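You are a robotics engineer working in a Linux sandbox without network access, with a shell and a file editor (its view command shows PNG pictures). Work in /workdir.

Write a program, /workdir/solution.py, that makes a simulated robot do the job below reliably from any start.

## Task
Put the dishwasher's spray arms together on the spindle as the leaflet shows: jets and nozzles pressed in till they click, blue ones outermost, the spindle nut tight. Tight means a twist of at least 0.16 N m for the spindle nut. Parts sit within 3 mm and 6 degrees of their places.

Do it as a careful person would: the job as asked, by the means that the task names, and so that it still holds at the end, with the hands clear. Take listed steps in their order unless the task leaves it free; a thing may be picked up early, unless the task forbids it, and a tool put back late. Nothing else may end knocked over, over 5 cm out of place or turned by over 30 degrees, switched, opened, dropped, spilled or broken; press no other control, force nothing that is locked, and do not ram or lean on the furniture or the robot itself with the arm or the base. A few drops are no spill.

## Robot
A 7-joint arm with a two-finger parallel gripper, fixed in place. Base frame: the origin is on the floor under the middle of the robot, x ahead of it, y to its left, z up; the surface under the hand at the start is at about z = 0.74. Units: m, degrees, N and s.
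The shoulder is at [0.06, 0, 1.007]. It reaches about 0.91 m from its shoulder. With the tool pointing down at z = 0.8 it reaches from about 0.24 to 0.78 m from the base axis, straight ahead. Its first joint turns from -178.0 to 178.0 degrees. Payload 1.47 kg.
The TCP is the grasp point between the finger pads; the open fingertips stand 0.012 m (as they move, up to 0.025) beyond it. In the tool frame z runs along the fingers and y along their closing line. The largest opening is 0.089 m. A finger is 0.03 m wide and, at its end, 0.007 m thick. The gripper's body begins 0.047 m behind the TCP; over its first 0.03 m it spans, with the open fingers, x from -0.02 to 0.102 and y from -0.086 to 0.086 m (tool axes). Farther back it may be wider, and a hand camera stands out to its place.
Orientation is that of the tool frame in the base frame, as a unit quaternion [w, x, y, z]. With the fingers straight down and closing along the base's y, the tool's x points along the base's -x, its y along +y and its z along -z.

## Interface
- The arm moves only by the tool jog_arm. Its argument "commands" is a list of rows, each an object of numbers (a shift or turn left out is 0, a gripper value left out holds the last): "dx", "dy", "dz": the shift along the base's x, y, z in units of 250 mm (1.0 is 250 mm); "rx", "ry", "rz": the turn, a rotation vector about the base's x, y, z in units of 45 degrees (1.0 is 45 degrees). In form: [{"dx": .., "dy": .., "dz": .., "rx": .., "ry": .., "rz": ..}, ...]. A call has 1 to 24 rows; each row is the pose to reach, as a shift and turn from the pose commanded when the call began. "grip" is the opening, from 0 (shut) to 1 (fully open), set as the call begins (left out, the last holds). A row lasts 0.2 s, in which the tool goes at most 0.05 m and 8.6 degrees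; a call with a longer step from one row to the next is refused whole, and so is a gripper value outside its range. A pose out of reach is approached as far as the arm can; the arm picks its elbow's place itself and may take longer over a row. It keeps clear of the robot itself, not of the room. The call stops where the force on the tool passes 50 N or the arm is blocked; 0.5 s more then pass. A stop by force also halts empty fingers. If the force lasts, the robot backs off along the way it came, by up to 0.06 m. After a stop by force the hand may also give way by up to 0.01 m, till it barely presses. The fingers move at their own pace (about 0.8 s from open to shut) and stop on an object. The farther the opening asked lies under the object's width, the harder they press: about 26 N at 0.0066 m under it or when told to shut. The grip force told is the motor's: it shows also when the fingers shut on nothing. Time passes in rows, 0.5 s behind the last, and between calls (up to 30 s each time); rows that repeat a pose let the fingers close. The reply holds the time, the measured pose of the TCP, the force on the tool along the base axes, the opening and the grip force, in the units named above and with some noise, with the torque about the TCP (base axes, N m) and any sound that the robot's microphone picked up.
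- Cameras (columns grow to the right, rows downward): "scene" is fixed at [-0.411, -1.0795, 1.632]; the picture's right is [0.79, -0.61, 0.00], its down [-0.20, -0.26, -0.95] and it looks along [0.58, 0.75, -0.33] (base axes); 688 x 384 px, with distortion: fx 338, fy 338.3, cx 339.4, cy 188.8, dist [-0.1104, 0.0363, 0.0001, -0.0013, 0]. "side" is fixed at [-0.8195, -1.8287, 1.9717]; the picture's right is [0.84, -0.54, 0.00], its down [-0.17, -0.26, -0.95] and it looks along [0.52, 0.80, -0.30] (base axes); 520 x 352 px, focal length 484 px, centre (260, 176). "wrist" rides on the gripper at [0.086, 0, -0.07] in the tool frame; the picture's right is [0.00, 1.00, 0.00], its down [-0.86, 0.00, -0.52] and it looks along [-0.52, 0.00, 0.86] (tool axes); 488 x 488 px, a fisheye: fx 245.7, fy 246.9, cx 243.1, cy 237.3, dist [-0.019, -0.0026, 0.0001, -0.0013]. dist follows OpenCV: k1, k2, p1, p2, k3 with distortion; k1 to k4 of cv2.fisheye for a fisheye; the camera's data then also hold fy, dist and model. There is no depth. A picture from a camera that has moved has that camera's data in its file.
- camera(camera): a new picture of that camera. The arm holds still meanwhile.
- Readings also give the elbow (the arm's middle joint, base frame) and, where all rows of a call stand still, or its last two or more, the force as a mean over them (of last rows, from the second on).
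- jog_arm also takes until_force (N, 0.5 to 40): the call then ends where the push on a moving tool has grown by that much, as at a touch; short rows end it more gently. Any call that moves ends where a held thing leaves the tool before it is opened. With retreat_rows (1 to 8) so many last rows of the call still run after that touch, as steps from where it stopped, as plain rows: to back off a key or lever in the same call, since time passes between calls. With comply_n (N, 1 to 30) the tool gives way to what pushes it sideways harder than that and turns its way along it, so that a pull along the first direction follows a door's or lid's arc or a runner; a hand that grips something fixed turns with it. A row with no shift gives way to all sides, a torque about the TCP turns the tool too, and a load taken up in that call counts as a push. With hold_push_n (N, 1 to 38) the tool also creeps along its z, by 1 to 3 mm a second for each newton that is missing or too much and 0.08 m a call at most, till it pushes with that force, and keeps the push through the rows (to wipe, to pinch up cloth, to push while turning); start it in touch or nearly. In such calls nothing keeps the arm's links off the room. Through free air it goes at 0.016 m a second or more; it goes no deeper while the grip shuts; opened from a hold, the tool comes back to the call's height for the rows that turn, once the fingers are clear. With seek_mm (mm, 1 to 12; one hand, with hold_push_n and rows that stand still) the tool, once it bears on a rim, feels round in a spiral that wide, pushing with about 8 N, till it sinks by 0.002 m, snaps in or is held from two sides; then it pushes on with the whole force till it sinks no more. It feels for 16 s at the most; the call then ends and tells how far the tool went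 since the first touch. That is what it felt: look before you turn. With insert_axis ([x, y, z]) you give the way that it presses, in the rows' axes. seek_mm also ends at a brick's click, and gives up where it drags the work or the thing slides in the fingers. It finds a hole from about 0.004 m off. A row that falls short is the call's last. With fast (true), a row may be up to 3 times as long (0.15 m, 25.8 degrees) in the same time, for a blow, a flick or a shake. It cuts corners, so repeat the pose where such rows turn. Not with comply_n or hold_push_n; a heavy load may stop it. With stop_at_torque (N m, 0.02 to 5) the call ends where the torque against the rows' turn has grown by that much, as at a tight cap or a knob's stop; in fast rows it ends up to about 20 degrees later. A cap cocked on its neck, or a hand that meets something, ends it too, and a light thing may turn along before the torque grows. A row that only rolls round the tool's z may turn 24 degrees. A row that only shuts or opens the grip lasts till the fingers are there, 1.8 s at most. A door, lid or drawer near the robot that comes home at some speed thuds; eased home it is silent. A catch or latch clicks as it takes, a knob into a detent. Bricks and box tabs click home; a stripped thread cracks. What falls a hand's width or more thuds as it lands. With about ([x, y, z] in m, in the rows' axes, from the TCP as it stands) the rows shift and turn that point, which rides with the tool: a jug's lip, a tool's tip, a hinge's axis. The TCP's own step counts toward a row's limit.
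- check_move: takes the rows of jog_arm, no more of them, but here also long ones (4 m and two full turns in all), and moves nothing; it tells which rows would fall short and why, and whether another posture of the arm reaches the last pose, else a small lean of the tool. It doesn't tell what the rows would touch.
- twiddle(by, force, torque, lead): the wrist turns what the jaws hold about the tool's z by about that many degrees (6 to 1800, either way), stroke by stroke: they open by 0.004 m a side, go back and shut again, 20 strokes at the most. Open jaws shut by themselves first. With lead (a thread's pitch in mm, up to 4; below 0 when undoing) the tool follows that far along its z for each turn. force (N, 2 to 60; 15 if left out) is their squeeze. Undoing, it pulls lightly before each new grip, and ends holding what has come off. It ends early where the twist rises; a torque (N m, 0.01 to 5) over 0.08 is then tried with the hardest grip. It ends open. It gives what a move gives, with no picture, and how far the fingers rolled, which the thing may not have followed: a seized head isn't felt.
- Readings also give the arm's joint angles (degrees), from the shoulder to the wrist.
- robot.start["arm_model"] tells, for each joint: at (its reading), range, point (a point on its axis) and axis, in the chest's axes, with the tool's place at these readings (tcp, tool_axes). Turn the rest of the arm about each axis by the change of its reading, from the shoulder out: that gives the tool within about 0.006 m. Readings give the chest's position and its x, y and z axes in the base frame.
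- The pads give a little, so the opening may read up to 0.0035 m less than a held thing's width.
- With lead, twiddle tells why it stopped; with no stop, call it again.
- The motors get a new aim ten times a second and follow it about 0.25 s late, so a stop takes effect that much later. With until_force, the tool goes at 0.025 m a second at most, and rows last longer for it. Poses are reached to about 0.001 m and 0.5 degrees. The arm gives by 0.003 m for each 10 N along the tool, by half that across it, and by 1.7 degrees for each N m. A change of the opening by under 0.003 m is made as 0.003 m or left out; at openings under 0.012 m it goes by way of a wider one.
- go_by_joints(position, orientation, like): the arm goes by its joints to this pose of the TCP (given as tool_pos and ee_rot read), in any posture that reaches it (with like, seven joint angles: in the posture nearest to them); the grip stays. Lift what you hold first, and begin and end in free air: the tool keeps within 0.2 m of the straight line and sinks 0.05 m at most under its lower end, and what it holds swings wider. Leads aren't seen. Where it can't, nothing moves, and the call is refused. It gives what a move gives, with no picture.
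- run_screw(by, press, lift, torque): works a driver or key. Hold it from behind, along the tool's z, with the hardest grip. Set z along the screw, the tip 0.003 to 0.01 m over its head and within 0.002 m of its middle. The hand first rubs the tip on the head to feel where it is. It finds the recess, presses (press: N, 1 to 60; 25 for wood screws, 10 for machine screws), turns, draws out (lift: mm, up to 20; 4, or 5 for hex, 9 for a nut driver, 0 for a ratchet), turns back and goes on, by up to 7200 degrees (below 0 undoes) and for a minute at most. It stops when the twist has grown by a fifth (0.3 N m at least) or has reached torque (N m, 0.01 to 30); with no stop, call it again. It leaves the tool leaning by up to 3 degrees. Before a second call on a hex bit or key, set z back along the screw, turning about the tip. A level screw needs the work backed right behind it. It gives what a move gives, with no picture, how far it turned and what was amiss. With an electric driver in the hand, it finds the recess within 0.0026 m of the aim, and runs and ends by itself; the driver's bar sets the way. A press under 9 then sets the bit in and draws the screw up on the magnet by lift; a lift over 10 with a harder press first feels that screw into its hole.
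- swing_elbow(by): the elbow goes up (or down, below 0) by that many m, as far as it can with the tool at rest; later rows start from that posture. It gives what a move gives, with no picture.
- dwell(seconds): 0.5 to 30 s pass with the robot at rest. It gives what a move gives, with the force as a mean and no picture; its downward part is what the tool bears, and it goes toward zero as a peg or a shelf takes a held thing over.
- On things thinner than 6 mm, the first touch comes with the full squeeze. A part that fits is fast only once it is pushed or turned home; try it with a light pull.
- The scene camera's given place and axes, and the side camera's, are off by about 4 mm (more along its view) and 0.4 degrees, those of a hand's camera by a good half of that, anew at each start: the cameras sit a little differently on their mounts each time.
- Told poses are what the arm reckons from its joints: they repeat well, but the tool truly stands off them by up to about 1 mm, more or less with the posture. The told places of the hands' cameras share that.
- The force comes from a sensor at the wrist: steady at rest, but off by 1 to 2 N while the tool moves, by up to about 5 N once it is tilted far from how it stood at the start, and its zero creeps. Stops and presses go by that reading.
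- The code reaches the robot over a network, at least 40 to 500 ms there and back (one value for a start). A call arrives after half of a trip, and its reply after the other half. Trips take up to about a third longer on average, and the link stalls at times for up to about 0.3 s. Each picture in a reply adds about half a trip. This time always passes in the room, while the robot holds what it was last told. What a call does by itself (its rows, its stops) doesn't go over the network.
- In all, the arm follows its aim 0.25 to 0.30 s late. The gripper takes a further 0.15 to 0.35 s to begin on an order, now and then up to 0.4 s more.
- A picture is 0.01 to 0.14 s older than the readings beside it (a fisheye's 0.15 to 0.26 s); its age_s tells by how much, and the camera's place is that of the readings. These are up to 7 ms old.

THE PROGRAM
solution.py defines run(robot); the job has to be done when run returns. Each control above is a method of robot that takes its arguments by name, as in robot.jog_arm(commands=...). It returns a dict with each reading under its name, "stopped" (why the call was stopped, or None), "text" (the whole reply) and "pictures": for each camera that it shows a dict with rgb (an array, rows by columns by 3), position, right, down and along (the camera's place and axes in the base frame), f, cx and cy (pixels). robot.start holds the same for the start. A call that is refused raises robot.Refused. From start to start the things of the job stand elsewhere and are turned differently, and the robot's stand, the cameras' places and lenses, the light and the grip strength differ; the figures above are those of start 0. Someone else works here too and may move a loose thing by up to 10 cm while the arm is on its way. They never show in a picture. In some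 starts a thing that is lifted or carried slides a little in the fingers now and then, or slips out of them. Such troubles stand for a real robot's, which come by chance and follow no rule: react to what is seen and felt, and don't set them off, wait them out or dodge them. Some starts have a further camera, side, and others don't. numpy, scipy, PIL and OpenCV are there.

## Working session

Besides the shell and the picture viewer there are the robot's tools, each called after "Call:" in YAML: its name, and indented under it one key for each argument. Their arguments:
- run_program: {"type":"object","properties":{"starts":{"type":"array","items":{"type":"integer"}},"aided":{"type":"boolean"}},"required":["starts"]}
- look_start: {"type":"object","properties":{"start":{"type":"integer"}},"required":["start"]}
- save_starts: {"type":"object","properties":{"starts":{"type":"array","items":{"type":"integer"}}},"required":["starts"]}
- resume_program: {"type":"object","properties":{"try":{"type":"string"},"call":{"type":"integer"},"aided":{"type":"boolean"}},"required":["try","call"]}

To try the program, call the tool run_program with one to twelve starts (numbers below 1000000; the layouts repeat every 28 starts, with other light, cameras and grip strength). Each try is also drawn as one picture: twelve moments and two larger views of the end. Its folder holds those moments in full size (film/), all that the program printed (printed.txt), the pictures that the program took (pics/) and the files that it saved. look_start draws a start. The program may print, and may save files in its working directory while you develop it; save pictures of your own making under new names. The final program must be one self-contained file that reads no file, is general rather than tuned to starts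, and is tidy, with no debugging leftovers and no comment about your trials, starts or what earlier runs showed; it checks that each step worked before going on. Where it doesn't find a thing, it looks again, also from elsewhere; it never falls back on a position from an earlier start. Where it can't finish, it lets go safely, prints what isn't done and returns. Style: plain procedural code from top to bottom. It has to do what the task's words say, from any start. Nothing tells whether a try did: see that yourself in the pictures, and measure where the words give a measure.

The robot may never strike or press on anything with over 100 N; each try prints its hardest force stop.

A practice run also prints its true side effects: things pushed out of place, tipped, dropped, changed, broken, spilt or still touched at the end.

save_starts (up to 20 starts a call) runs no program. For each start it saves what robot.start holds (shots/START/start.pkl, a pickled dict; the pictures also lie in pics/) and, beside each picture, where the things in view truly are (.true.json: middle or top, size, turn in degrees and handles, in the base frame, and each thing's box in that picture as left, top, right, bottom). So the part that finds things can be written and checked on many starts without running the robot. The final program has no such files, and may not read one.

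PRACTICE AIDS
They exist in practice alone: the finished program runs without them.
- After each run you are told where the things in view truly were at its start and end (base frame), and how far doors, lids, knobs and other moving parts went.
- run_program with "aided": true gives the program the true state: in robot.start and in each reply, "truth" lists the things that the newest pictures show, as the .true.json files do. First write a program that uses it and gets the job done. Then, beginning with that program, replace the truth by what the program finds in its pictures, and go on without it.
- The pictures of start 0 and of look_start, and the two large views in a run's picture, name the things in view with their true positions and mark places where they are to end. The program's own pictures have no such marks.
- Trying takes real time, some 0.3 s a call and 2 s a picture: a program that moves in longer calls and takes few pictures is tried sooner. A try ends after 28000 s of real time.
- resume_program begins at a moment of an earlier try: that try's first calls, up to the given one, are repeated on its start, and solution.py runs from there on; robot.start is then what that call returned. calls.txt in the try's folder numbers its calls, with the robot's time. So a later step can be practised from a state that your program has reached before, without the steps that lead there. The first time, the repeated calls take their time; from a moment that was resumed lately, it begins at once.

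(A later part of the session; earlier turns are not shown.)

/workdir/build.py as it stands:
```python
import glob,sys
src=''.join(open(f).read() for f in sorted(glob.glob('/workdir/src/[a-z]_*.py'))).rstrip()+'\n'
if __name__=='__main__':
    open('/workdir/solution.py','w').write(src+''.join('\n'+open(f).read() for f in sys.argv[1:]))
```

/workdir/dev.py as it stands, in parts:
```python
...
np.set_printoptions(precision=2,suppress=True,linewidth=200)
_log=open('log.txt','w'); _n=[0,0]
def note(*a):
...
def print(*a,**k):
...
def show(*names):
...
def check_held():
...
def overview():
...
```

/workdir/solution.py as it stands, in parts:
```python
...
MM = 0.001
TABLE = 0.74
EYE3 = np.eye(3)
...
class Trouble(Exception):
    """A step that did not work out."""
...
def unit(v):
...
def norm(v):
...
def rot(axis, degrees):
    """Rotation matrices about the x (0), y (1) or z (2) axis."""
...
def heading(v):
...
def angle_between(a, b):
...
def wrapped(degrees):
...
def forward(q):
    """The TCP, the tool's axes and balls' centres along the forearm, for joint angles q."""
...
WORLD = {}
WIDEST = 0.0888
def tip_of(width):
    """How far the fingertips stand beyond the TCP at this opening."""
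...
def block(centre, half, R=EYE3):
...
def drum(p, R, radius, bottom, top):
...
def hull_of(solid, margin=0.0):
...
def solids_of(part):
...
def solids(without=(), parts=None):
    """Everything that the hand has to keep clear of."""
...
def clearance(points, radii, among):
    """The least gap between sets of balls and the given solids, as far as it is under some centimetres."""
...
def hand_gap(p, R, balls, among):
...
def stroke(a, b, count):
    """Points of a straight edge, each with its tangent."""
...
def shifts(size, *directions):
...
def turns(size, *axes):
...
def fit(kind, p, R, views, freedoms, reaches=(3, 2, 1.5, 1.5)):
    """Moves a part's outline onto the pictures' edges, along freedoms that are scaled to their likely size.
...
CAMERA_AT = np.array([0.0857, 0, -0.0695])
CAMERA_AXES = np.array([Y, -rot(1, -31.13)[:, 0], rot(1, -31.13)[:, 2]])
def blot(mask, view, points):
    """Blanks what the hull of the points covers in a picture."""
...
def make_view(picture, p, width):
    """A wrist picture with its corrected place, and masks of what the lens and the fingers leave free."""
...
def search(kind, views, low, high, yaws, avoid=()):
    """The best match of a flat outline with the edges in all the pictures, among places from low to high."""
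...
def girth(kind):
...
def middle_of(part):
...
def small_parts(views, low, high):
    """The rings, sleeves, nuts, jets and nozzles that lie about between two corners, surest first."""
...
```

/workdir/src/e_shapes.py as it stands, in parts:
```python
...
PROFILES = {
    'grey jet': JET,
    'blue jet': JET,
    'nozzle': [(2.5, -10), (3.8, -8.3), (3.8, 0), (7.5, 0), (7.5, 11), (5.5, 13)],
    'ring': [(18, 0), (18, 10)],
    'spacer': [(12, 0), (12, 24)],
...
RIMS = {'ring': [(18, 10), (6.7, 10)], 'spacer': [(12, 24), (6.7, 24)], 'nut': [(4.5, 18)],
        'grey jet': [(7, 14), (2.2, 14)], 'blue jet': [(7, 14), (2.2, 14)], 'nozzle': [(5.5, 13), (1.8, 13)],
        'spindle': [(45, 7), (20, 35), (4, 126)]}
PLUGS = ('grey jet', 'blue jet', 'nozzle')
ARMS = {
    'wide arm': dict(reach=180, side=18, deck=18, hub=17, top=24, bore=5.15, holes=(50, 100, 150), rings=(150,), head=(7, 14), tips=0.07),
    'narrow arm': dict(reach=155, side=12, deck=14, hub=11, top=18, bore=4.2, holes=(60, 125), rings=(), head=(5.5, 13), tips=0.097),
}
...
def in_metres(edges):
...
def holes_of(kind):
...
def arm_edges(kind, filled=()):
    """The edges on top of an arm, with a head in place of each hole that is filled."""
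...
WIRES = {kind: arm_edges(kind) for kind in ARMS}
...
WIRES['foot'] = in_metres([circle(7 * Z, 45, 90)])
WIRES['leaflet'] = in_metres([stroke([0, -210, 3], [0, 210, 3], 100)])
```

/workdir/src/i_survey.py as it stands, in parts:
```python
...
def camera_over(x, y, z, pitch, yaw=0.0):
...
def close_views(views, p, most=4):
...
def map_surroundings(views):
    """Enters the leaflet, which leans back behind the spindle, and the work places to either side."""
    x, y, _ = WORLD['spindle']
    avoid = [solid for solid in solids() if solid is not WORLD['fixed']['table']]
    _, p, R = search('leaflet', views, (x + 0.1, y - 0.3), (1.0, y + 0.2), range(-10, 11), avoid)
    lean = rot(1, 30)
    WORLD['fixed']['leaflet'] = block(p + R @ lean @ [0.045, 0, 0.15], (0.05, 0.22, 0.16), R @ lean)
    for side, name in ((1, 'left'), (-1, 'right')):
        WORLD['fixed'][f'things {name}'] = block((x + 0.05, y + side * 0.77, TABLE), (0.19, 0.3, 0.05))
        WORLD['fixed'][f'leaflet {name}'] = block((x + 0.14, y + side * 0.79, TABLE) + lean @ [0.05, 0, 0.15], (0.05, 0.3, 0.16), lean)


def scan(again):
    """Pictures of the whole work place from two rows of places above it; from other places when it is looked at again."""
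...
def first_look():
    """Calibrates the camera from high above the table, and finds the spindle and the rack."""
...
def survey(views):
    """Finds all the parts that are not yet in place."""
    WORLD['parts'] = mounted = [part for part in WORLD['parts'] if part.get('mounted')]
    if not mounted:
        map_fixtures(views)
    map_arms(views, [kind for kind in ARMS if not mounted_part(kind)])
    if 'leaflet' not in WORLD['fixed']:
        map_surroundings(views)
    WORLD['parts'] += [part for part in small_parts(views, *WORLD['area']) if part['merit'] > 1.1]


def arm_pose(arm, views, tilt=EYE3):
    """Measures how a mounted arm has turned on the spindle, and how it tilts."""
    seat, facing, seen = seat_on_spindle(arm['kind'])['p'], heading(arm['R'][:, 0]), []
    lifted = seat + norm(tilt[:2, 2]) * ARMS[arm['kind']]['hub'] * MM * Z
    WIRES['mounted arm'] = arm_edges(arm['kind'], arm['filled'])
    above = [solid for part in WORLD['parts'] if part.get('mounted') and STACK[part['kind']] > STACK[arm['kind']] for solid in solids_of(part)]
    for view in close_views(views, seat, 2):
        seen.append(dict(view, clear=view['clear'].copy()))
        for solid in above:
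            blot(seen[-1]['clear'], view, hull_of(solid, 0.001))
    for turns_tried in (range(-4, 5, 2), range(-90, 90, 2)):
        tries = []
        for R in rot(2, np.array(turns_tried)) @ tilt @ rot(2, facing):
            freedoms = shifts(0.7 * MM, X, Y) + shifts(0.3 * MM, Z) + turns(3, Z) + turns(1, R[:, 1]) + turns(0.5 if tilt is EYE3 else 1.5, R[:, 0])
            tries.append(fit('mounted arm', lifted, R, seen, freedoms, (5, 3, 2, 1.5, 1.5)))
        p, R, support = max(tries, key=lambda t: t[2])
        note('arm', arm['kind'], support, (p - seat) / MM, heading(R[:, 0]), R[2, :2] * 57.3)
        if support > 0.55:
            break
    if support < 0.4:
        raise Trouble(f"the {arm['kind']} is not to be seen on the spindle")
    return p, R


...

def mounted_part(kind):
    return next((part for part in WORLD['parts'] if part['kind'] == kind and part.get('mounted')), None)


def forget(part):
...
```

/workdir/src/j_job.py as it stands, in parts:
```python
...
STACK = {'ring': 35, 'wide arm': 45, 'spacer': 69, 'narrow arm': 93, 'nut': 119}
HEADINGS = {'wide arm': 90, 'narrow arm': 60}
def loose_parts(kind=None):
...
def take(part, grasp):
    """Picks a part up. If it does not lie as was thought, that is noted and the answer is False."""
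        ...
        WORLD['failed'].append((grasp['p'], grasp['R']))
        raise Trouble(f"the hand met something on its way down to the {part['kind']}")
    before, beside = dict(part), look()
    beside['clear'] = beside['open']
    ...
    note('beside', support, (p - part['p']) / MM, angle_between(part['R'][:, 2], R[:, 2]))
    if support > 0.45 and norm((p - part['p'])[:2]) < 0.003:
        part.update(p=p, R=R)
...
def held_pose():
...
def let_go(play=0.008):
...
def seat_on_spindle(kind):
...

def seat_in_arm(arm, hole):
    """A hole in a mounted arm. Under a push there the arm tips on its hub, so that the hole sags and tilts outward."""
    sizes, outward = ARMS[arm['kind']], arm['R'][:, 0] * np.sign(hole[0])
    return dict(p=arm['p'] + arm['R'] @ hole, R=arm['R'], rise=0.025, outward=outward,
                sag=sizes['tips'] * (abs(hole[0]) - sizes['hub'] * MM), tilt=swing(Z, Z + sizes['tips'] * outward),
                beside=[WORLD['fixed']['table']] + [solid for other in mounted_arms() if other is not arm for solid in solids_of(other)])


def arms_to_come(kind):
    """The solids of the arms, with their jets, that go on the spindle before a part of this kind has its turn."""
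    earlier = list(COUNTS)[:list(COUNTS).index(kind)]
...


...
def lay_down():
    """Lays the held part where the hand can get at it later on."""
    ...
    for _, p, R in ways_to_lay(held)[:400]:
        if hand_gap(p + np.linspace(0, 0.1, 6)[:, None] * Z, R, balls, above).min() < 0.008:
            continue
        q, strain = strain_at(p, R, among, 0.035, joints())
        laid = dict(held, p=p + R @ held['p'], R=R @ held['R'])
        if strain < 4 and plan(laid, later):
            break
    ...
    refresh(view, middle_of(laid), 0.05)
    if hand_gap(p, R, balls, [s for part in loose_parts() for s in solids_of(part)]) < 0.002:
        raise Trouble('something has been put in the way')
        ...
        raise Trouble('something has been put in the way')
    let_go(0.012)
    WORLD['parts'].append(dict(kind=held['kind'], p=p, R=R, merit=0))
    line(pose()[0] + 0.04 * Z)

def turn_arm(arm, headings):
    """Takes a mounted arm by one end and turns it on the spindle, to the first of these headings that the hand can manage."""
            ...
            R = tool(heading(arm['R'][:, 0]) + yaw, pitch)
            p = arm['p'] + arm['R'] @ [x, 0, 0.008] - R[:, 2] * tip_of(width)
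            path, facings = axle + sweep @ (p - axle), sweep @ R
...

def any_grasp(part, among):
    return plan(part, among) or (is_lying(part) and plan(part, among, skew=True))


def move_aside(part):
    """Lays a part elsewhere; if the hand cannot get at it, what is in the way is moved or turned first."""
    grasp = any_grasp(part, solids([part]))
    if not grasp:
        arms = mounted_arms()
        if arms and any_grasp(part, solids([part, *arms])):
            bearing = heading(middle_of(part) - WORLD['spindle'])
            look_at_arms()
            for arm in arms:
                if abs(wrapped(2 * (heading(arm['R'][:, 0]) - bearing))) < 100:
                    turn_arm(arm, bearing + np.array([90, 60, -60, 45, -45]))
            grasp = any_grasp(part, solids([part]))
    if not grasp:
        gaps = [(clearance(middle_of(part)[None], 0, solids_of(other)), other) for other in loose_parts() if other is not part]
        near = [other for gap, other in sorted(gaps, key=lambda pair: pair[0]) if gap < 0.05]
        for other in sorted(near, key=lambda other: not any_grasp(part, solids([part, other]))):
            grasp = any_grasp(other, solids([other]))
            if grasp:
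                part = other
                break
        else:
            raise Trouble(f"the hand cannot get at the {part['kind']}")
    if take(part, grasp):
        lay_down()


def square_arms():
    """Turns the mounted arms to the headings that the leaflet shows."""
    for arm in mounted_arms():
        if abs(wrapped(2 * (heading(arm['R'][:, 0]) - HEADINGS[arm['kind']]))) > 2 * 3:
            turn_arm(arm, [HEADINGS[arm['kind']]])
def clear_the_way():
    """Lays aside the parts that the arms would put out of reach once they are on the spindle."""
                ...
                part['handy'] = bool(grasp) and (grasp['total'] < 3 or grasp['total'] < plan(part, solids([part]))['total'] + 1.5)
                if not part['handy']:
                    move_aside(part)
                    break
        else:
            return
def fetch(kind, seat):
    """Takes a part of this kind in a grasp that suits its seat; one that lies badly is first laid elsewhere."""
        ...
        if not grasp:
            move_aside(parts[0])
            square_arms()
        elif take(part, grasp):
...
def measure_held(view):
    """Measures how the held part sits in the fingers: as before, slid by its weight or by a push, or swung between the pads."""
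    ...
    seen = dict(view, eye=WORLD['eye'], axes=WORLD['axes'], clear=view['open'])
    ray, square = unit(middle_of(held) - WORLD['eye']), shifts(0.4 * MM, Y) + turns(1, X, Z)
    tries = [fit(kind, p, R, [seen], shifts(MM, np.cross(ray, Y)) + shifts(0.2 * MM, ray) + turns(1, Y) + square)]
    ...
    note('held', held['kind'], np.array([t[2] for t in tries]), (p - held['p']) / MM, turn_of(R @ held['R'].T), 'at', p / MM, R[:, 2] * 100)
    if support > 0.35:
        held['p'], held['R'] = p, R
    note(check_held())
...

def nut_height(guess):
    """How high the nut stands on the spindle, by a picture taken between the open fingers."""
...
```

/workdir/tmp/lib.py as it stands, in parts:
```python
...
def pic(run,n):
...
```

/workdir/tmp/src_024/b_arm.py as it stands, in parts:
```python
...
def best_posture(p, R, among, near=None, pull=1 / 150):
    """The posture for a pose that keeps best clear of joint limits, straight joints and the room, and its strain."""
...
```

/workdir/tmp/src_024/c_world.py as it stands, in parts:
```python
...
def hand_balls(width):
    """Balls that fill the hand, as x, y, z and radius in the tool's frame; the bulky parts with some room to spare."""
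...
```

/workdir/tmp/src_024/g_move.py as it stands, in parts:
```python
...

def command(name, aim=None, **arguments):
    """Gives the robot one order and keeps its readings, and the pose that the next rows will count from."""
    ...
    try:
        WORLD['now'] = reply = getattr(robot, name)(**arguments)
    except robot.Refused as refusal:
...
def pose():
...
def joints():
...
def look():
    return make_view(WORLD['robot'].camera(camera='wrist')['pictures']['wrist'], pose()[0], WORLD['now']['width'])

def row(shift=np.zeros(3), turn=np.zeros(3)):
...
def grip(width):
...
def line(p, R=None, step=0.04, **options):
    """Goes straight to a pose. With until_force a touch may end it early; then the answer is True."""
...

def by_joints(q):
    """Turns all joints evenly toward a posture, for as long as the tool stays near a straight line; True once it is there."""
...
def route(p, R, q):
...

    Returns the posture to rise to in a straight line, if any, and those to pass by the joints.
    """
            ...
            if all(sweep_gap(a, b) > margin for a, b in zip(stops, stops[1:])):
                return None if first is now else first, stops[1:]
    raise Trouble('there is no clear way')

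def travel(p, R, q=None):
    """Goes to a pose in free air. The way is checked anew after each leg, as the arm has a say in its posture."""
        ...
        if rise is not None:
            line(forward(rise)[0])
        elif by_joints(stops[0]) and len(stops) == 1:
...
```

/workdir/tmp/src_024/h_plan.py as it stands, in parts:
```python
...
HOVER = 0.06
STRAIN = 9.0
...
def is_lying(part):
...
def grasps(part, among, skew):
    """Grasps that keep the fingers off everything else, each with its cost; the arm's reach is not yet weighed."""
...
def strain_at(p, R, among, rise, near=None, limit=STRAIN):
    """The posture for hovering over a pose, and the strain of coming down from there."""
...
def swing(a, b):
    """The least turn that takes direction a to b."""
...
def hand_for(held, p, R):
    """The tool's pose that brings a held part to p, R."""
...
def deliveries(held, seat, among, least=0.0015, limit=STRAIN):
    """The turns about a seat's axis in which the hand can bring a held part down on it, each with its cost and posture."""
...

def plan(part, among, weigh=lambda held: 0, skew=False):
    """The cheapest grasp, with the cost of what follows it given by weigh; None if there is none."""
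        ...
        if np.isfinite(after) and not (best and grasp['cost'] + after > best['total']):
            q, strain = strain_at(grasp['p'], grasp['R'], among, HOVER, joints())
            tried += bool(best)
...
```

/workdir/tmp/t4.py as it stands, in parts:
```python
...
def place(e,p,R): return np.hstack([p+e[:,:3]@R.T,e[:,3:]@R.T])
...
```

View /workdir/tmp/a.png

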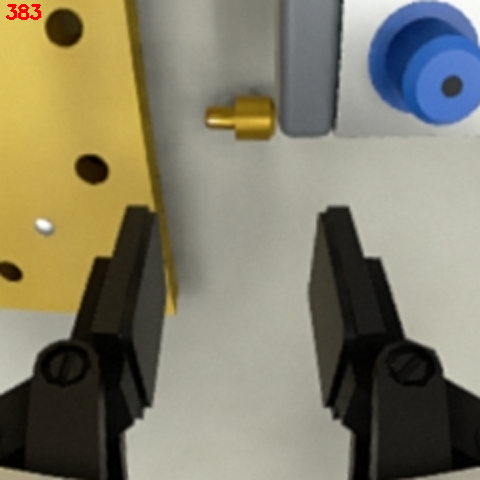

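```bash
cd /workdir && cp -r src tmp/src_027 && python3 - <<'E'
import re
def sub(path,old,new,count=1):
    s=open(path).read(); assert s.count(old)>=1,(path,old[:60]); open(path,'w').write(s.replace(old,new,count))
def cut(path,start,end,new):
    s=open(path).read(); i=s.index(start); j=s.index(end,i) if end else len(s); open(path,'w').write(s[:i]+new+s[j:])

# ---- moving
g='src/g_move.py'
sub(g,'''def command(name, aim=None, **arguments):''','''def listen(reply):
    """Counts the clicks that a reply tells of."""
    WORLD['clicks'] += sum(text.count('snap') for text in reply.get('text', '').split('\\n') if text.startswith('heard'))
    return reply


def command(name, aim=None, **arguments):''')
sub(g,"WORLD['now'] = reply = getattr(robot, name)(**arguments)","WORLD['now'] = reply = listen(getattr(robot, name)(**arguments))")
sub(g,"make_view(WORLD['robot'].camera(camera='wrist')['pictures']['wrist'], pose()[0]","make_view(listen(WORLD['robot'].camera(camera='wrist'))['pictures']['wrist'], pose()[0]")
sub(g,'''def by_joints(q):''','''def slide(by, push):
    """Shifts the tool sideways while it bears down. Friction makes it lag, so it is led on by what it has really gone."""
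    (start, R), lead = pose(), WORLD['aim'][0] - pose()[0]
    for _ in range(4):
        rest = (start + by - pose()[0]) * [1, 1, 0]
        if norm(rest) < 0.5 * MM or pose()[0][2] < start[2] - 0.003:
            break
        count, lead = int(norm(rest) / 0.0007) + 1, lead + rest
        rows = [row(rest * min(i / count, 1)) for i in range(1, count + 3)]
        if command('jog_arm', commands=rows, hold_push_n=push, insert_axis=[0, 0, -1])['stopped']:
            return
    command('jog_arm', commands=[row((pose()[0] - start - lead) * [1, 1, 0])] * 2)


def seek(push, width):
    """Bears down and feels round in a spiral till the held part sinks."""
    command('jog_arm', commands=[row()] * 2, hold_push_n=push, seek_mm=width, insert_axis=[0, 0, -1])


def by_joints(q):''')
sub(g,"Returns the posture to rise to in a straight line, if any, and those to pass by the joints.","Returns the place to rise to in a straight line, if any, and the postures to pass by the joints.")
sub(g,'''                return None if first is now else first, stops[1:]
    raise''','''                return None if first is now else forward(first)[0], stops[1:]
    gaps = hand_gap(start + np.linspace(0, 0.04, 5)[:, None] * Z, turn, hand, among)
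    if start[2] < heights[-2] and gaps.min() > min(gaps[0], 0.004) - MM:
        return start + 0.04 * Z, []
    raise''')
sub(g,"line(forward(rise)[0])","line(rise)")

# ---- planning
h='src/h_plan.py'
sub(h,"def plan(part, among, weigh=lambda held: 0, skew=False):","def plan(part, among, weigh=lambda held: 0, skew=False, limit=STRAIN):")
sub(h,"strain_at(grasp['p'], grasp['R'], among, HOVER, joints())","strain_at(grasp['p'], grasp['R'], among, HOVER, joints(), limit)")

# ---- shapes and survey
e='src/e_shapes.py'
sub(e,"WIRES['leaflet'] = in_metres([stroke([0, -210, 3], [0, 210, 3], 100)])",
"""WIRES['leaflet foot'] = in_metres([stroke([0, -210, 4], [0, 210, 4], 100)])
WIRES['leaflet'] = in_metres([stroke([0, -200, 0], [0, 200, 0], 40)] + [stroke([0, y, 5], [0, y, 200], 40) for y in (-210, 210)])""")
i='src/i_survey.py'
cut(i,"    _, p, R = search('leaflet', views,","    for side, name in",'''    _, p, R = search('leaflet foot', views, (x + 0.1, y - 0.3), (1.0, y + 0.2), range(-10, 11), avoid)
    lean, near = rot(1, 29.5), close_views(views, p + 0.2 * Y, 2) + close_views(views, p - 0.2 * Y, 2)
    p, R, support = fit('leaflet', p + 0.004 * Z, R @ lean, near, shifts(3 * MM, X, Y) + turns(1, Z), (6, 4, 3, 2, 1.5))
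    note('leaflet', support, p)
    WORLD['fixed']['leaflet'] = block(p + R @ [0.003, 0, 0.145], (0.008, 0.212 if support > 0.8 else 0.225, 0.16), R)
    WORLD['fixed']['leaflet stand'] = block(p + R @ [0.05, 0, 0.145], (0.05, 0.195, 0.16), R)
''')
sub(i,"""    WORLD['parts'] += [part for part in small_parts(views, *WORLD['area']) if part['merit'] > 1.1]
""","""    for part in small_parts(views, *WORLD['area']):
        if part['merit'] > 1.0 and len(loose_parts(part['kind'])) < WORLD['todo'].count(part['kind']):
            WORLD['parts'].append(part)
""")
cut(i,"def arm_pose(","def mounted_part(",'''def arm_pose(arm, views, tilts):
    """Measures how a mounted arm has turned on the spindle, and how it tilts: about as one of the given tilts."""
    seat, facing, seen = seat_on_spindle(arm['kind'])['p'], heading(arm['R'][:, 0]), []
    WIRES['mounted arm'] = arm_edges(arm['kind'], arm['filled'])
    above = [solid for part in WORLD['parts'] if part.get('mounted') and STACK[part['kind']] > STACK[arm['kind']] for solid in solids_of(part)]
    for view in close_views(views, seat, 2):
        seen.append(dict(view, clear=view['clear'].copy()))
        for solid in above:
            blot(seen[-1]['clear'], view, hull_of(solid, 0.001))
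    for turns_tried in (range(-4, 5, 2), range(-90, 90, 2)):
        tries = []
        for turn, tilt in itertools.product(turns_tried, tilts):
            R, lifted = rot(2, facing + turn) @ rot(1, tilt), seat + abs(np.radians(tilt)) * ARMS[arm['kind']]['hub'] * MM * Z
            freedoms = shifts(0.7 * MM, X, Y) + shifts(0.3 * MM, Z) + turns(3, Z) + turns(1, R[:, 1]) + turns(1.5 if tilt else 0.5, R[:, 0])
            tries.append(fit('mounted arm', lifted, R, seen, freedoms, (5, 3, 2, 1.5, 1.5)))
        p, R, support = max(tries, key=lambda t: t[2] - 0.3 * abs(t[1][2, 0]))
        note('arm', arm['kind'], support, (p - seat) / MM, heading(R[:, 0]), R[2, :2] * 57.3)
        if support > 0.55:
            break
    if support < 0.4:
        raise Trouble(f"the {arm['kind']} is not to be seen on the spindle")
    return p, R


def measure_arm(arm, views):
    """Brings a mounted arm up to date. It lies level, unless what is in its holes weighs one end down."""
    weight = np.sign(round(sum(hole[0] for hole in arm['filled'] + arm['standing']), 3))
    p, R = arm_pose(arm, views, (0, 4 * weight) if weight else (0,))
    arm.update(p=np.r_[p[:2], arm['p'][2]], R=rot(2, heading(R[:, 0])), slope=R[2, 0])


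def mounted_arms():
    return [arm for arm in map(mounted_part, ARMS) if arm]


def look_at_arms():
    """Measures the mounted arms from above, keeping clear of all that they may have swept; turning one drags the other along."""
    x, y, _ = WORLD['spindle']
    WORLD['fixed']['swept'] = drum(WORLD['spindle'], EYE3, 0.185, 0.03, 0.125)
    try:
        travel(*camera_over(x - 0.03, y, 1.06, 15))
    finally:
        del WORLD['fixed']['swept']
    if not WORLD['held']:
        grip(WIDEST)
    views = [look()]
    for arm in mounted_arms()[::-1]:
        measure_arm(arm, views)
    return views


''')

j='src/j_job.py'
sub(j,"if support > 0.45 and norm((p - part['p'])[:2]) < 0.003:","if support > 0.35 and norm((p - part['p'])[:2]) < 0.003:")
cut(j,"def seat_in_arm(","def arms_to_come(",'''def seat_in_arm(arm, hole):
    """A hole in a mounted arm that lies level. Under a push there the arm tips on its hub, so that the hole sags and tilts outward."""
    sizes, outward = ARMS[arm['kind']], arm['R'][:, 0] * np.sign(hole[0])
    raised = arm['slope'] * hole[0] + abs(arm['slope']) * sizes['hub'] * MM
    return dict(p=arm['p'] + arm['R'] @ hole, R=arm['R'], raised=raised, rise=0.025 + max(raised, 0), outward=outward,
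                sag=sizes['tips'] * (abs(hole[0]) - sizes['hub'] * MM), tilt=swing(Z, Z + sizes['tips'] * outward),
                beside=[WORLD['fixed']['table']] + [solid for other in mounted_arms() if other is not arm for solid in solids_of(other)])


''')
sub(j,"""        if hand_gap(p + np.linspace(0, 0.1, 6)[:, None] * Z, R, balls, above).min() < 0.008:
            continue
""","""        if hand_gap(p + np.linspace(0, 0.1, 6)[:, None] * Z, R, balls, above).min() < 0.008:
            continue
        if any(norm(p - spot) < 0.05 for spot in WORLD['taken']):
            continue
""")
cut(j,"    if hand_gap(p, R, balls, [s for part in loose_parts() for s in solids_of(part)]) < 0.002:","    let_go(0.012)\n    WORLD['parts'].append(dict(kind=held['kind']",'''    if hand_gap(p, R, balls, [s for part in loose_parts() for s in solids_of(part)]) > 0.002:
        line(p - 0.002 * Z, R, step=0.004, until_force=5)
    if pose()[0][2] > p[2] + (0.006 if len(WORLD['taken']) < 2 else 0.02):
        WORLD['taken'].append(p)
        raise Trouble('something has been put in the way')
    WORLD['taken'] = []
    p, R = held_pose()
''')
sub(j,"p = arm['p'] + arm['R'] @ [x, 0, 0.008] - R[:, 2] * tip_of(width)","p = arm['p'] + arm['R'] @ [x, 0, 0.008 + min(arm['slope'] * x, 0)] - R[:, 2] * tip_of(width)")
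cut(j,"def any_grasp(","def square_arms(",'''def any_grasp(part, among):
    """A grasp that will do to lay a part elsewhere: if need be askew, or with the arm near its limits."""
    for limit, skew in itertools.product((STRAIN, 1.8 * STRAIN), (False, True)[:1 + is_lying(part)]):
        grasp = plan(part, among, skew=skew, limit=limit)
        if grasp:
            return grasp
    return None


def move_aside(part):
    """Lays a part elsewhere; if the hand cannot get at it, what is in the way is moved or turned first. False if nothing helps."""
    grasp, arms = any_grasp(part, solids([part])), mounted_arms()
    if not grasp and arms and any_grasp(part, solids([part, *arms])):
        bearing = heading(middle_of(part) - WORLD['spindle'])
        look_at_arms()
        for arm in arms:
            if abs(wrapped(2 * (heading(arm['R'][:, 0]) - bearing))) < 100:
                turn_arm(arm, bearing + np.array([90, 60, -60, 45, -45]))
        grasp = any_grasp(part, solids([part]))
    if not grasp:
        gaps = [(clearance(middle_of(part)[None], 0, solids_of(other)), other) for other in loose_parts() if other is not part]
        near = [other for gap, other in sorted(gaps, key=lambda pair: pair[0]) if gap < 0.05]
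        for part in sorted(near, key=lambda other: not any_grasp(part, solids([part, other]))):
            grasp = any_grasp(part, solids([part]))
            if grasp:
                break
        else:
            return False
    if take(part, grasp):
        lay_down()
    return True


''')
sub(j,'''                if not part['handy']:
                    move_aside(part)
                    break
''','''                if not part['handy'] and move_aside(part):
                    break
                part['handy'] = True
''')
sub(j,'''            move_aside(parts[0])
            square_arms()''','''            if not any(map(move_aside, parts)):
                WORLD['failed'] = []
                raise Trouble(f'the hand cannot get at the {kind}')
            square_arms()''')
sub(j,"""    ray, square = unit(middle_of(held)""","""    ray, square = unit(middle_of(held)""")
cut(j,"    if support > 0.35:\n        held['p']","def nut_height(",'''    sure = support > (0.45 if kind in PLUGS else 0.33)
    if sure:
        held['p'], held['R'] = p, R
    note(check_held())
    return sure


def hover(held, seat):
    """Brings a held part, or a face of the fingers, over a seat. False if the hand has no room there."""
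    ways = deliveries(held, seat, solids(), -0.0005, 1.5 * STRAIN)
    if ways:
        _, R, q = min(ways, key=lambda way: way[0] + norm(way[2] - joints()) / 150)
        travel(*hand_for(held, seat['p'] + seat['rise'] * Z, R), q)
    return bool(ways)


def carry(seat):
    """Brings the held part over its seat, and returns a picture from there that shows it as it was thought to be."""
    held = WORLD['held']
    for _ in range(3):
        if not hover(held, seat):
            raise Trouble(f"the {held['kind']} cannot be brought to its place in this grasp")
        before, view = dict(held), look()
        if measure_held(view) and norm(held['p'] - before['p']) < 0.003 and angle_between(held['R'][:, 2], before['R'][:, 2]) < 4:
            return view
    raise Trouble(f"the {held['kind']} has shifted in the fingers")


def aimed(held, p, axis=Z):
    """The tool's pose that puts a held part at p with its axis along the given one, by the least turn."""
    R = WORLD['aim'][1] @ held['R']
    return hand_for(held, p, swing(R[:, 2], axis) @ R)


def height_over(p):
    return held_pose()[0][2] - p[2]


def lower(by, force, step=0.003):
    """Goes down till something bears with this force."""
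    return line(WORLD['aim'][0] - by * Z, step=step, until_force=force)


def thread_on(kind):
    """Lowers a ring, an arm or a sleeve down the spindle till it bears on its seat."""
    seat = seat_on_spindle(kind)
    fetch(kind, seat)
    carry(seat)
    line(*aimed(WORLD['held'], seat['p'] + (seat['rise'] - 0.008) * Z))
    for _ in range(4):
        lower(height_over(seat['p']) + 0.008, 7, 0.005)
        note('seated', (held_pose()[0] - seat['p']) / MM)
        if height_over(seat['p']) < 0.012:
            turn = wrapped(2 * (heading(held_pose()[1][:, 0]) - heading(seat['R'][:, 0]))) / 2
            WORLD['parts'].append(dict(kind=kind, p=seat['p'], R=rot(2, turn) @ seat['R'], mounted=True, slope=0, filled=[], standing=[]))
            let_go(0.012)
            line(pose()[0] + 0.03 * Z)
            return
        seek(6, 4)
    raise Trouble(f'the {kind} sticks on the spindle')


def standing_proud(kind, arm, hole, views):
    """How far a jet or a nozzle stands proud of its hole; None if there is none."""
    seat, tilt = seat_in_arm(arm, hole), arm['R'] @ rot(1, -np.degrees(arm['slope']))
    base = seat['p'] + seat['raised'] * Z + hole[2] * (tilt[:, 2] - Z)
    PROFILES['head'], RIMS['head'] = PROFILES[kind][3:], RIMS[kind]
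    freedoms = shifts(0.7 * MM, X, Y) + shifts(1.5 * MM, Z) + turns(2, X, Y)
    p, _, support = max((fit('head', base + h * MM * Z, tilt, close_views(views, base, 2), freedoms) for h in (0, 2.5, 5, 7.5)), key=lambda t: t[2])
    note('proud', kind, support, (p - base) / MM)
    return p[2] - base[2] if support > 0.4 else None


def push_home(kind, arm, hole):
    """Presses a jet or a nozzle that stands in its hole with the shut fingers, with their ends or their side."""
    top, clicks = PROFILES[kind][-1][1] * MM, WORLD['clicks']
    faces = [dict(kind=kind, p=(tip_of(0) + top) * Z, R=rot(0, 180)), dict(kind=kind, p=np.array([-0.0145 - top, 0, tip_of(0) - 0.01]), R=rot(1, 90))]
    grip(0)
    for force in (22, 29, 36):
        seat = seat_in_arm(arm, hole)
        face = next((face for face in faces[::FACE()] if hover(face, dict(seat, rise=seat['rise'] + 0.01))), None)
        if not face:
            raise Trouble(f'the hand has no room to press the {kind}')
        measure_arm(arm, [look()])
        seat = seat_in_arm(arm, hole)
        line(*aimed(face, seat['p'] + (seat['rise'] - 0.013) * Z + 0.002 * seat['outward'], seat['tilt'] @ Z))
        lower(0.045, force, 0.002)
        line(pose()[0] + (seat['sag'] + 0.008) * Z, step=0.004)
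        line(pose()[0] + 0.025 * Z)
        if WORLD['clicks'] > clicks:
            return
    proud = standing_proud(kind, arm, hole, look_at_arms())
    if proud is None or proud > 0.002:
        raise Trouble(f'the {kind} does not click')


def tip_from(arm, hole):
    """By a new picture, the way from a hole to the tip of the jet or nozzle that presses on the arm, and the camera's ray there."""
    view = look()
    if not measure_held(view):
        raise Trouble(f"the {WORLD['held']['kind']} has shifted in the fingers")
    p, R = arm_pose(arm, [view], [np.sign(hole[0]) * np.degrees(ARMS[arm['kind']]['tips'])])
    at, turn = held_pose()
    tip = at - 0.010 * turn[:, 2]
    note('tip', (tip - p - R @ hole) @ R * [np.sign(hole[0]), np.sign(hole[0]), 1] / MM, 'axis', turn[:, 2] @ R * 57.3)
    return tip - p - R @ hole, tip - view['eye']


def is_in(miss):
    return miss[2] < -0.003 and norm(miss[:2]) < 0.0035


def enter(arm, hole, attempt):
    """Brings the held jet or nozzle into its hole; True once it is in.

    A tip that meets the rim of a hole kicks a light arm aside. So a nozzle, and a jet that has missed, is set down on the
    hub's side of the hole, where its push steadies the arm, and is slid outward from there.
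    """
    held, seat, clicks = WORLD['held'], seat_in_arm(arm, hole), WORLD['clicks']
    axis, short = seat['tilt'] @ Z, 0.004 if attempt or held['kind'] == 'nozzle' else 0
    spot = seat['p'] - short * seat['outward'] + 0.010 * axis
    line(*aimed(held, spot + (seat['rise'] - 0.019) * Z, axis))
    lower(seat['rise'] + seat['sag'], 5 if short else 8)
    note('high', height_over(seat['p'] - seat['sag'] * Z) / MM)
    if WORLD['clicks'] > clicks or (not short and 0 < height_over(seat['p'] - seat['sag'] * Z) < 0.0055):
        return True
    miss, ray = tip_from(arm, hole)
    if is_in(miss):
        return True
    error = ray * (miss @ axis) / (ray @ axis)
    if norm(error) > 0.006:
        return False
    held['p'], miss = held['p'] - error @ pose()[1], miss - error
    inward, aside = -miss @ seat['outward'], norm(np.cross(miss, seat['outward']))
    note('deck', inward / MM, aside / MM)
    if inward > 0.012 or aside > max(0.6 * inward, MM):
        return False
    slide(0.3 * MM * seat['outward'] - miss, 4)
    lower(0.012, 5, 0.002)
    if WORLD['clicks'] > clicks or is_in(tip_from(arm, hole)[0]):
        return True
    if attempt:
        seek(8, 3)
    return bool(attempt) and (WORLD['clicks'] > clicks or is_in(tip_from(arm, hole)[0]))


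def set_in(kind, arm, hole):
    """Fetches a jet or a nozzle, sets it into its hole and pushes as hard as the fingers hold it."""
    fetch(kind, seat_in_arm(arm, hole))
    held, clicks = WORLD['held'], WORLD['clicks']
    for attempt in range(5):
        measure_arm(arm, [carry(seat_in_arm(arm, hole))])
        seat = seat_in_arm(arm, hole)
        if enter(arm, hole, attempt):
            break
        line(pose()[0] + (seat['rise'] - height_over(seat['p'])) * Z, step=0.006)
    else:
        raise Trouble(f'the {kind} does not find its hole')
    WORLD['held'], arm['standing'] = None, [hole]
    if WORLD['clicks'] == clicks:
        lower(0.03, PUSH(), 0.002)
    askew = wrapped(2 * (heading(arm['R'][:, 0]) - HEADINGS[arm['kind']])) / 2
    if abs(askew) < 3:
        arm.update(p=seat_on_spindle(arm['kind'])['p'], R=rot(2, -askew) @ arm['R'])
    line(*aimed(held, seat_in_arm(arm, hole)['p']), step=0.005)
    let_go()
    line(WORLD['aim'][0] + 0.03 * Z)


def press_in(kind, arm, hole):
    """Puts a jet or a nozzle into its hole, or goes on with one that stands there, till it has clicked."""
    if WORLD['clicks'] == arm.setdefault('clicks', WORLD['clicks']):
        if not WORLD['failures'] or standing_proud(kind, arm, hole, look_at_arms()) is None:
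            arm['standing'] = []
            set_in(kind, arm, hole)
    if WORLD['clicks'] == arm['clicks']:
        arm['standing'] = [hole]
        push_home(kind, arm, hole)
    arm.update(filled=arm['filled'] + [hole], standing=[])
    del arm['clicks']


''')
cut(j,"def nut_height(",None,'''def nut_height():
    """How high the nut stands on the spindle, by a picture taken between the open fingers; None if it does not show."""
    view, guess = look(), pose()[0][2] - TABLE - tip_of(girth('nut')) - 0.002
    freedoms = shifts(0.5 * MM, X, Y) + shifts(2 * MM, Z) + turns(1, X, Y)
    p, _, support = max((fit('nut', WORLD['spindle'] + (guess + h * MM) * Z, EYE3, [view], freedoms) for h in (0, 3, -3, 6, -6)), key=lambda t: t[2])
    note('nut height', support, (p - WORLD['spindle']) / MM)
    return p[2] - TABLE if support > 0.35 else None


def start_nut():
    """Sets the nut on the spindle's thread."""
    seat = seat_on_spindle('nut')
    fetch('nut', seat)
    carry(seat)
    line(*aimed(WORLD['held'], seat['p'] + 0.011 * Z))
    for _ in range(3):
        lower(height_over(seat['p']) + 0.005, 4, 0.002)
        note('nut', (held_pose()[0] - seat['p']) / MM)
        if height_over(seat['p']) < 0.0035:
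            WORLD['parts'].append(dict(kind='nut', p=seat['p'], R=EYE3, mounted=True, grasp=pose()))
            WORLD['held'] = None
            return
        seek(5, 3)
    raise Trouble('the nut does not go onto the spindle')


def screw_on():
    """Turns the nut down the spindle's thread till it is tight; where it binds or does not catch, it is turned back first."""
    if not mounted_part('nut'):
        start_nut()
    else:
        p, R = mounted_part('nut')['grasp']
        grip(girth('nut') + 0.014)
        travel(p + 0.04 * Z, R)
        line(p - 0.003 * Z, step=0.004, until_force=4)
    before = np.inf
    for _ in range(8):
        tight = 'twist' in (command('twiddle', by=1260, lead=1.25, torque=0.28)['stopped'] or '')
        if WORLD['now']['width'] < girth('nut'):
            forget(mounted_part('nut'))
            raise Trouble('the nut has come off the spindle')
        height = nut_height()
        show('nut')
        if tight and (height is None or height < 0.1145):
            line(pose()[0] + 0.04 * Z)
            return
        if tight or (height is not None and height > max(before - MM, 0.116)):
            command('twiddle', by=-270, lead=-1.25)
            grip(0)
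            lower(0.006, 4, 0.002)
        before = height or before
    raise Trouble('the nut does not get tight')


# ---------------------------------------------------------------- the job

def steps():
    """The leaflet's steps, each as the part's kind and, for a jet or a nozzle, its arm and hole."""
    wide, narrow = holes_of('wide arm'), holes_of('narrow arm')
    return ([('ring', None, None), ('wide arm', None, None)]
            + [('grey jet', 'wide arm', hole) for hole in wide[:4]] + [('blue jet', 'wide arm', hole) for hole in wide[4:]]
            + [('spacer', None, None), ('narrow arm', None, None)]
            + [('nozzle', 'narrow arm', hole) for hole in narrow] + [('nut', None, None)])


def do_step(kind, arm, hole):
    if kind != 'nut' and mounted_part(kind):
        return
    if kind == 'wide arm':
        clear_the_way()
    if kind in ('spacer', 'nut') and WORLD['failures'] < 2 and not mounted_part(kind):
        look_at_arms()
        square_arms()
    if kind == 'nut':
        screw_on()
    elif arm:
        press_in(kind, mounted_part(arm), hole)
    else:
        thread_on(kind)


def free_hand():
    """After a step has gone wrong: lets go of what is fixed, takes the hand up, and lays down what it still carries."""
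    command('dwell', seconds=1)
    if WORLD['held'] and (WORLD['now']['width'] < WORLD['held']['width'] - 0.004
                          or any(WORLD['clicks'] > arm.get('clicks', np.inf) for arm in mounted_arms())):
        WORLD['held'] = None
    if not WORLD['held'] and WORLD['now']['grip_force'] > 5 and WORLD['now']['width'] > 0.004:
        let_go()
    if pose()[0][2] < TABLE + 0.17:
        line(pose()[0] + 0.03 * Z, step=0.01)
    if WORLD['held']:
        if mounted_arms():
            look_at_arms()
        lay_down()


def take_stock(again):
    """Looks over the whole work place, and finds the parts that are still to be put in."""
    if 'spindle' not in WORLD:
        first_look()
    if mounted_arms():
        look_at_arms()
    survey(scan(again))
    note(overview())


def inspect():
    """Looks at the finished arms from above, and tells of any jet or nozzle that does not show in its place."""
    views = look_at_arms()
    for kind, arm, hole in steps():
        proud = standing_proud(kind, mounted_part(arm), hole, views) if arm else 0
        if proud is None or proud > 0.003:
            print(f'a {kind} in the {arm} has clicked, but does not show in its place')


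def withdraw():
    """Ends with the hand empty and well above the table."""
    try:
        free_hand()
    except Trouble:
        if WORLD['held']:
            lower(pose()[0][2] - TABLE, 5, 0.005)
            let_go(0.012)
    travel(*camera_over(0.5, 0, 1.12, 15))


def run(robot):
    WORLD.update(robot=robot, now=robot.start, eye=CAMERA_AT, axes=CAMERA_AXES, parts=[], held=None, failed=[], taken=[], clicks=0,
                 failures=0, todo=[step[0] for step in steps()], fixed={'table': block((0.65, 0, TABLE - 0.1), (0.42, 1.5, 0.1))})
    WORLD['aim'] = pose()
    todo, known = steps(), False
    while todo and WORLD['failures'] < 8:
        try:
            if WORLD['failures']:
                free_hand()
            if not known:
                take_stock(max(WORLD['failures'] - 1, 0))
                known = True
            note('STEP', todo[0])
            do_step(*todo[0])
            todo.pop(0)
            WORLD.update(failures=0, todo=[step[0] for step in todo])
        except Trouble as trouble:
            print(f'{todo[0][0]}: {trouble}')
            WORLD['failures'] += 1
            known = False
    try:
        if todo:
            print('not done:', ', '.join(WORLD['todo']))
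            withdraw()
        else:
            inspect()
    except Trouble as trouble:
        print(trouble)
''')
E
cat >> dev.py <<'E'

def PUSH(): return 19
def FACE(): return 1
E
python3 build.py dev.py && python3 -m pyflakes solution.py 2>/dev/null | head; python3 -c "import ast;ast.parse(open('solution.py').read())"; sed -n '/^def lay_down/,/^def turn_arm/p' src/j_job.py
```

```text
def lay_down():
    """Lays the held part where the hand can get at it later on."""
    held, among = WORLD['held'], solids()
    later, balls = among + arms_to_come(held['kind']), np.vstack([hand_balls(held['width'] + 0.014), part_balls(held)])
    above = [solid for solid in later if solid is not WORLD['fixed']['table']]
    for _, p, R in ways_to_lay(held)[:400]:
        if hand_gap(p + np.linspace(0, 0.1, 6)[:, None] * Z, R, balls, above).min() < 0.008:
            continue
        if any(norm(p - spot) < 0.05 for spot in WORLD['taken']):
            continue
        q, strain = strain_at(p, R, among, 0.035, joints())
        laid = dict(held, p=p + R @ held['p'], R=R @ held['R'])
        if strain < 4 and plan(laid, later):
            break
    else:
        raise Trouble(f"there is no free place for the {held['kind']}")
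    travel(p + 0.035 * Z, R, q)
    view = look()
    measure_held(view)
    refresh(view, middle_of(laid), 0.05)
    if hand_gap(p, R, balls, [s for part in loose_parts() for s in solids_of(part)]) > 0.002:
        line(p - 0.002 * Z, R, step=0.004, until_force=5)
    if pose()[0][2] > p[2] + (0.006 if len(WORLD['taken']) < 2 else 0.02):
        WORLD['taken'].append(p)
        raise Trouble('something has been put in the way')
    WORLD['taken'] = []
    p, R = held_pose()
    let_go(0.012)
    WORLD['parts'].append(dict(kind=held['kind'], p=p, R=R, merit=0))
    line(pose()[0] + 0.04 * Z)


def turn_arm(arm, headings):
```

```bash
cd /workdir && python3 - <<'E'
def sub(path,old,new,count=1):
    s=open(path).read(); assert s.count(old)>=1,(path,old[:60]); open(path,'w').write(s.replace(old,new,count))
def cut(path,start,end,new):
    s=open(path).read(); i=s.index(start); j=s.index(end,i) if end else len(s); open(path,'w').write(s[:i]+new+s[j:])
g='src/g_move.py'; j='src/j_job.py'; i='src/i_survey.py'
cut(g,'def listen(','def command(','''def listen(reply):
    """Notes a click that a reply tells of."""
    WORLD['clicked'] |= any(text.startswith('heard') and 'snap' in text for text in reply.get('text', '').split('\\n'))
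    return reply


''')
cut(i,'def look_at_arms(','def mounted_part(','''def doubt_arms():
    """Has the hand keep clear of all that the mounted arms may have swept, till they are measured again."""
    if mounted_arms():
        WORLD['fixed']['swept'] = drum(WORLD['spindle'], EYE3, 0.185, 0.03, 0.125)


def look_at_arms():
    """Measures the mounted arms from above."""
    x, y, _ = WORLD['spindle']
    doubt_arms()
    travel(*camera_over(x - 0.03, y, 1.06, 15))
    grip(WIDEST)
    views = [look()]
    for arm in mounted_arms()[::-1]:
        measure_arm(arm, views)
    WORLD['fixed'].pop('swept', None)
    return views


''')
s=open(j).read()
s=s.replace("top, clicks = PROFILES[kind][-1][1] * MM, WORLD['clicks']","top = PROFILES[kind][-1][1] * MM")
s=s.replace("held, seat, clicks = WORLD['held'], seat_in_arm(arm, hole), WORLD['clicks']","held, seat = WORLD['held'], seat_in_arm(arm, hole)")
s=s.replace("held, clicks = WORLD['held'], WORLD['clicks']","held = WORLD['held']")
s=s.replace("WORLD['clicks'] > clicks","WORLD['clicked']").replace("if WORLD['clicks'] == clicks:","if not WORLD['clicked']:")
s=s.replace("clicks=0,","clicked=False,").replace("WORLD.update(failures=0, todo","WORLD.update(failures=0, clicked=False, todo")
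s=s.replace("0.002 * seat['outward'], seat['tilt'] @ Z))\n        lower(0.045","MM * seat['outward'], seat['tilt'] @ Z))\n        lower(0.045")
open(j,'w').write(s)
sub(j,'''    if proud is None or proud > 0.002:
        raise Trouble(f'the {kind} does not click')''','''    if proud is None:
        arm['standing'] = []
    if proud is None or proud > 0.002:
        raise Trouble(f'the {kind} does not click')''')
cut(j,"    if WORLD['clicks'] == arm.setdefault","def nut_height(",'''    missing = WORLD['failures'] and len(loose_parts(kind)) < WORLD['todo'].count(kind)
    if missing and standing_proud(kind, arm, hole, look_at_arms()) is not None:
        arm['standing'] = [hole]
    if not WORLD['clicked'] and not arm['standing']:
        set_in(kind, arm, hole)
    if not WORLD['clicked']:
        push_home(kind, arm, hole)
    arm.update(filled=arm['filled'] + [hole], standing=[])


''')
cut(j,"    if WORLD['held'] and (WORLD['now']['width'] <","    if not WORLD['held'] and WORLD['now']['grip_force']",'''    if WORLD['held'] and (WORLD['clicked'] or WORLD['now']['width'] < WORLD['held']['width'] - 0.004):
        WORLD['held'] = None
''')
sub(j,'''    if WORLD['held']:
        if mounted_arms():
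            look_at_arms()
        lay_down()''','''    doubt_arms()
    if WORLD['held']:
        lay_down()''')
s=open('dev.py').read().split('def PUSH')[0]+'''def _start():
    import os
    return int(os.getcwd().split('start')[1])
def PUSH(): return 4 if _start() in (13,16,19,22) and WORLD['todo'][0]=='nozzle' else 19
def FACE(): return (1,-1)[len(WORLD['todo'])//2%2]
'''
open('dev.py','w').write(s)
E
python3 build.py dev.py; grep -n "clicks" solution.py; python3 - <<'E'
import ast,builtins
src=open('/workdir/solution.py').read(); t=ast.parse(src)
g={}; exec(compile(src.replace("open('log.txt','w')","open('/dev/null','w')"),'s','exec'),g)
import dis,types
def walk(c):
    for i in dis.get_instructions(c):
        if i.opname=='LOAD_GLOBAL' and i.argval not in g and not hasattr(builtins,i.argval): print('undefined',i.argval,c.co_name)
    for k in c.co_consts:
        if isinstance(k,types.CodeType): walk(k)
walk(compile(src,'s','exec'))
E
cat > tmp/t55.py <<'E'
exec(open('/workdir/tmp/lib.py').read())
def note(*a): print(*a)
for run,spot in (('025_start23',(0.865,0.187)),('025_start17',(0.884,0.162)),('025_start25',(0.871,0.286))):
    ns=[l.split()[0] for l in open(f'runs/{run}/log.txt') if 'PIC look<scan' in l][:8]
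    views=[pic(run,n) for n in ns]
    WORLD['todo']=[s[0] for s in steps()]; t=time.time(); survey(views); print(time.time()-t,len(loose_parts()))
    part=min(loose_parts(),key=lambda p:norm(middle_of(p)[:2]-spot)); t=time.time(); g=any_grasp(part,solids([part])); print(time.time()-t,g and (g['total'],g['skew'],g['R'][:,2],g['open'],g['width']))
E
python3 tmp/t55.py
```

```text
locate rack 0.9381852149963379
locate foot 0.7141701579093933
locate wide arm 0.8185064792633057
locate narrow arm 0.766272783279419
leaflet 0.9747474747474747 [ 0.82 -0.05  0.74]
7.826520681381226 15
1.999159574508667 None
locate rack 0.9357692003250122
locate foot 0.7114462852478027
locate wide arm 0.75173020362854
locate narrow arm 0.7532166242599487
leaflet 0.9054726368159204 [ 0.82 -0.1   0.74]
9.453452825546265 15
1.2213287353515625 (np.float64(3.0186604718180257), True, array([ 0.74, -0.2 , -0.64]), np.float64(0.039), np.float64(0.025))
locate rack 0.9159658551216125
locate foot 0.7471967339515686
locate wide arm 0.8387253284454346
locate narrow arm 0.8188802003860474
leaflet 0.8105263157894737 [ 0.82 -0.05  0.74]
8.047426700592041 15
1.3542263507843018 (np.float64(4.948083040008909), True, array([ 0.77,  0.  , -0.64]), np.float64(0.039), np.float64(0.025))
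```

```bash
cd /workdir && cat > tmp/t56.py <<'E'
exec(open('/workdir/tmp/lib.py').read())
def note(*a): pass
run='025_start23'; spot=(0.865,0.187)
ns=[l.split()[0] for l in open(f'runs/{run}/log.txt') if 'PIC look<scan' in l][:8]
views=[pic(run,n) for n in ns]
WORLD['todo']=[s[0] for s in steps()]; survey(views); pickle.dump({k:v for k,v in WORLD.items()},open('tmp/w23.pkl','wb'))
part=min(loose_parts(),key=lambda p:norm(middle_of(p)[:2]-spot)); print(middle_of(part)/MM,heading(part['R'][:,2]),WORLD['fixed']['leaflet'][0]/MM)
among=solids([part]); names={id(v):k for k,v in WORLD['fixed'].items()}
seen=set()
for g in grasps(part,[WORLD['fixed']['table']],True):
    key=(round(heading(g['R'][:,0]+g['R'][:,2]*[1,1,0])),round(angle_between(g['R'][:,2],-Z)))
    if g['open']-g['width']>0.01: continue
    st=max(best_posture(g['p']+z*Z,g['R'],among)[1] for z in (0,HOVER))
    if st>17: continue
    balls=hand_balls(g['open']); res=[]
    for s in among:
        if s is WORLD['fixed']['table']: continue
        for z in (0,0.01,0.025,0.04,0.06):
            pts=(g['p']+z*Z+balls[:,:3]@g['R'].T)[:,None]
            c=clearance(pts,balls[:,3:4],[s]); res.append((c.min()/MM,z,names.get(id(s),'part'),balls[c.argmin()]/MM))
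    r=min(res,key=lambda r:r[0]); print(key,'w',g['width'],'strain %.1f cost %.1f gap %.1f'%(st,g['cost'],r[0]),*r[1:])
E
python3 tmp/t56.py | sort | head -40
```

```text
(-15, 38) w 0.023 strain 0.1 cost 3.2 gap -6.8 0 leaflet [  8.    26.   -21.33  11.  ]
(-15, 50) w 0.023 strain 0.2 cost 3.8 gap -4.4 0 leaflet [  8.    26.   -21.33  11.  ]
(-30, 50) w 0.019 strain 0.5 cost 3.9 gap -0.4 0.06 leaflet [15.   19.5  24.35  0.5 ]
(0, 38) w 0.025 strain 0.2 cost 3.1 gap -11.5 0 leaflet [  8.    41.   -36.45  13.  ]
(0, 50) w 0.025 strain 0.4 cost 3.8 gap -11.4 0 leaflet [  8.    27.   -21.45  11.  ]
(15, 38) w 0.026 strain 0.5 cost 3.1 gap -20.4 0 leaflet [  8.    41.5  -36.51  13.  ]
(15, 50) w 0.026 strain 1.2 cost 3.8 gap -17.3 0.01 leaflet [  0.    27.5  -21.51  11.  ]
(30, 38) w 0.025 strain 0.1 cost 3.1 gap -23.5 0 leaflet [  0.    43.   -50.45  18.  ]
(30, 50) w 0.025 strain 0.6 cost 3.8 gap -21.0 0.01 leaflet [  8.    41.   -36.45  13.  ]
(45, 38) w 0.024 strain 0.5 cost 3.1 gap -29.4 0 leaflet [  0.  40. -66.  25.]
(45, 50) w 0.024 strain 0.0 cost 3.8 gap -27.5 0 leaflet stand [  0.    42.5  -50.39  18.  ]
(60, 50) w 0.026 strain 4.9 cost 3.8 gap -37.5 0 leaflet stand [  0.  40. -66.  25.]
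[865.37 186.52 747.62] -50.62902416750932 [892.41 -53.14 868.72]
```

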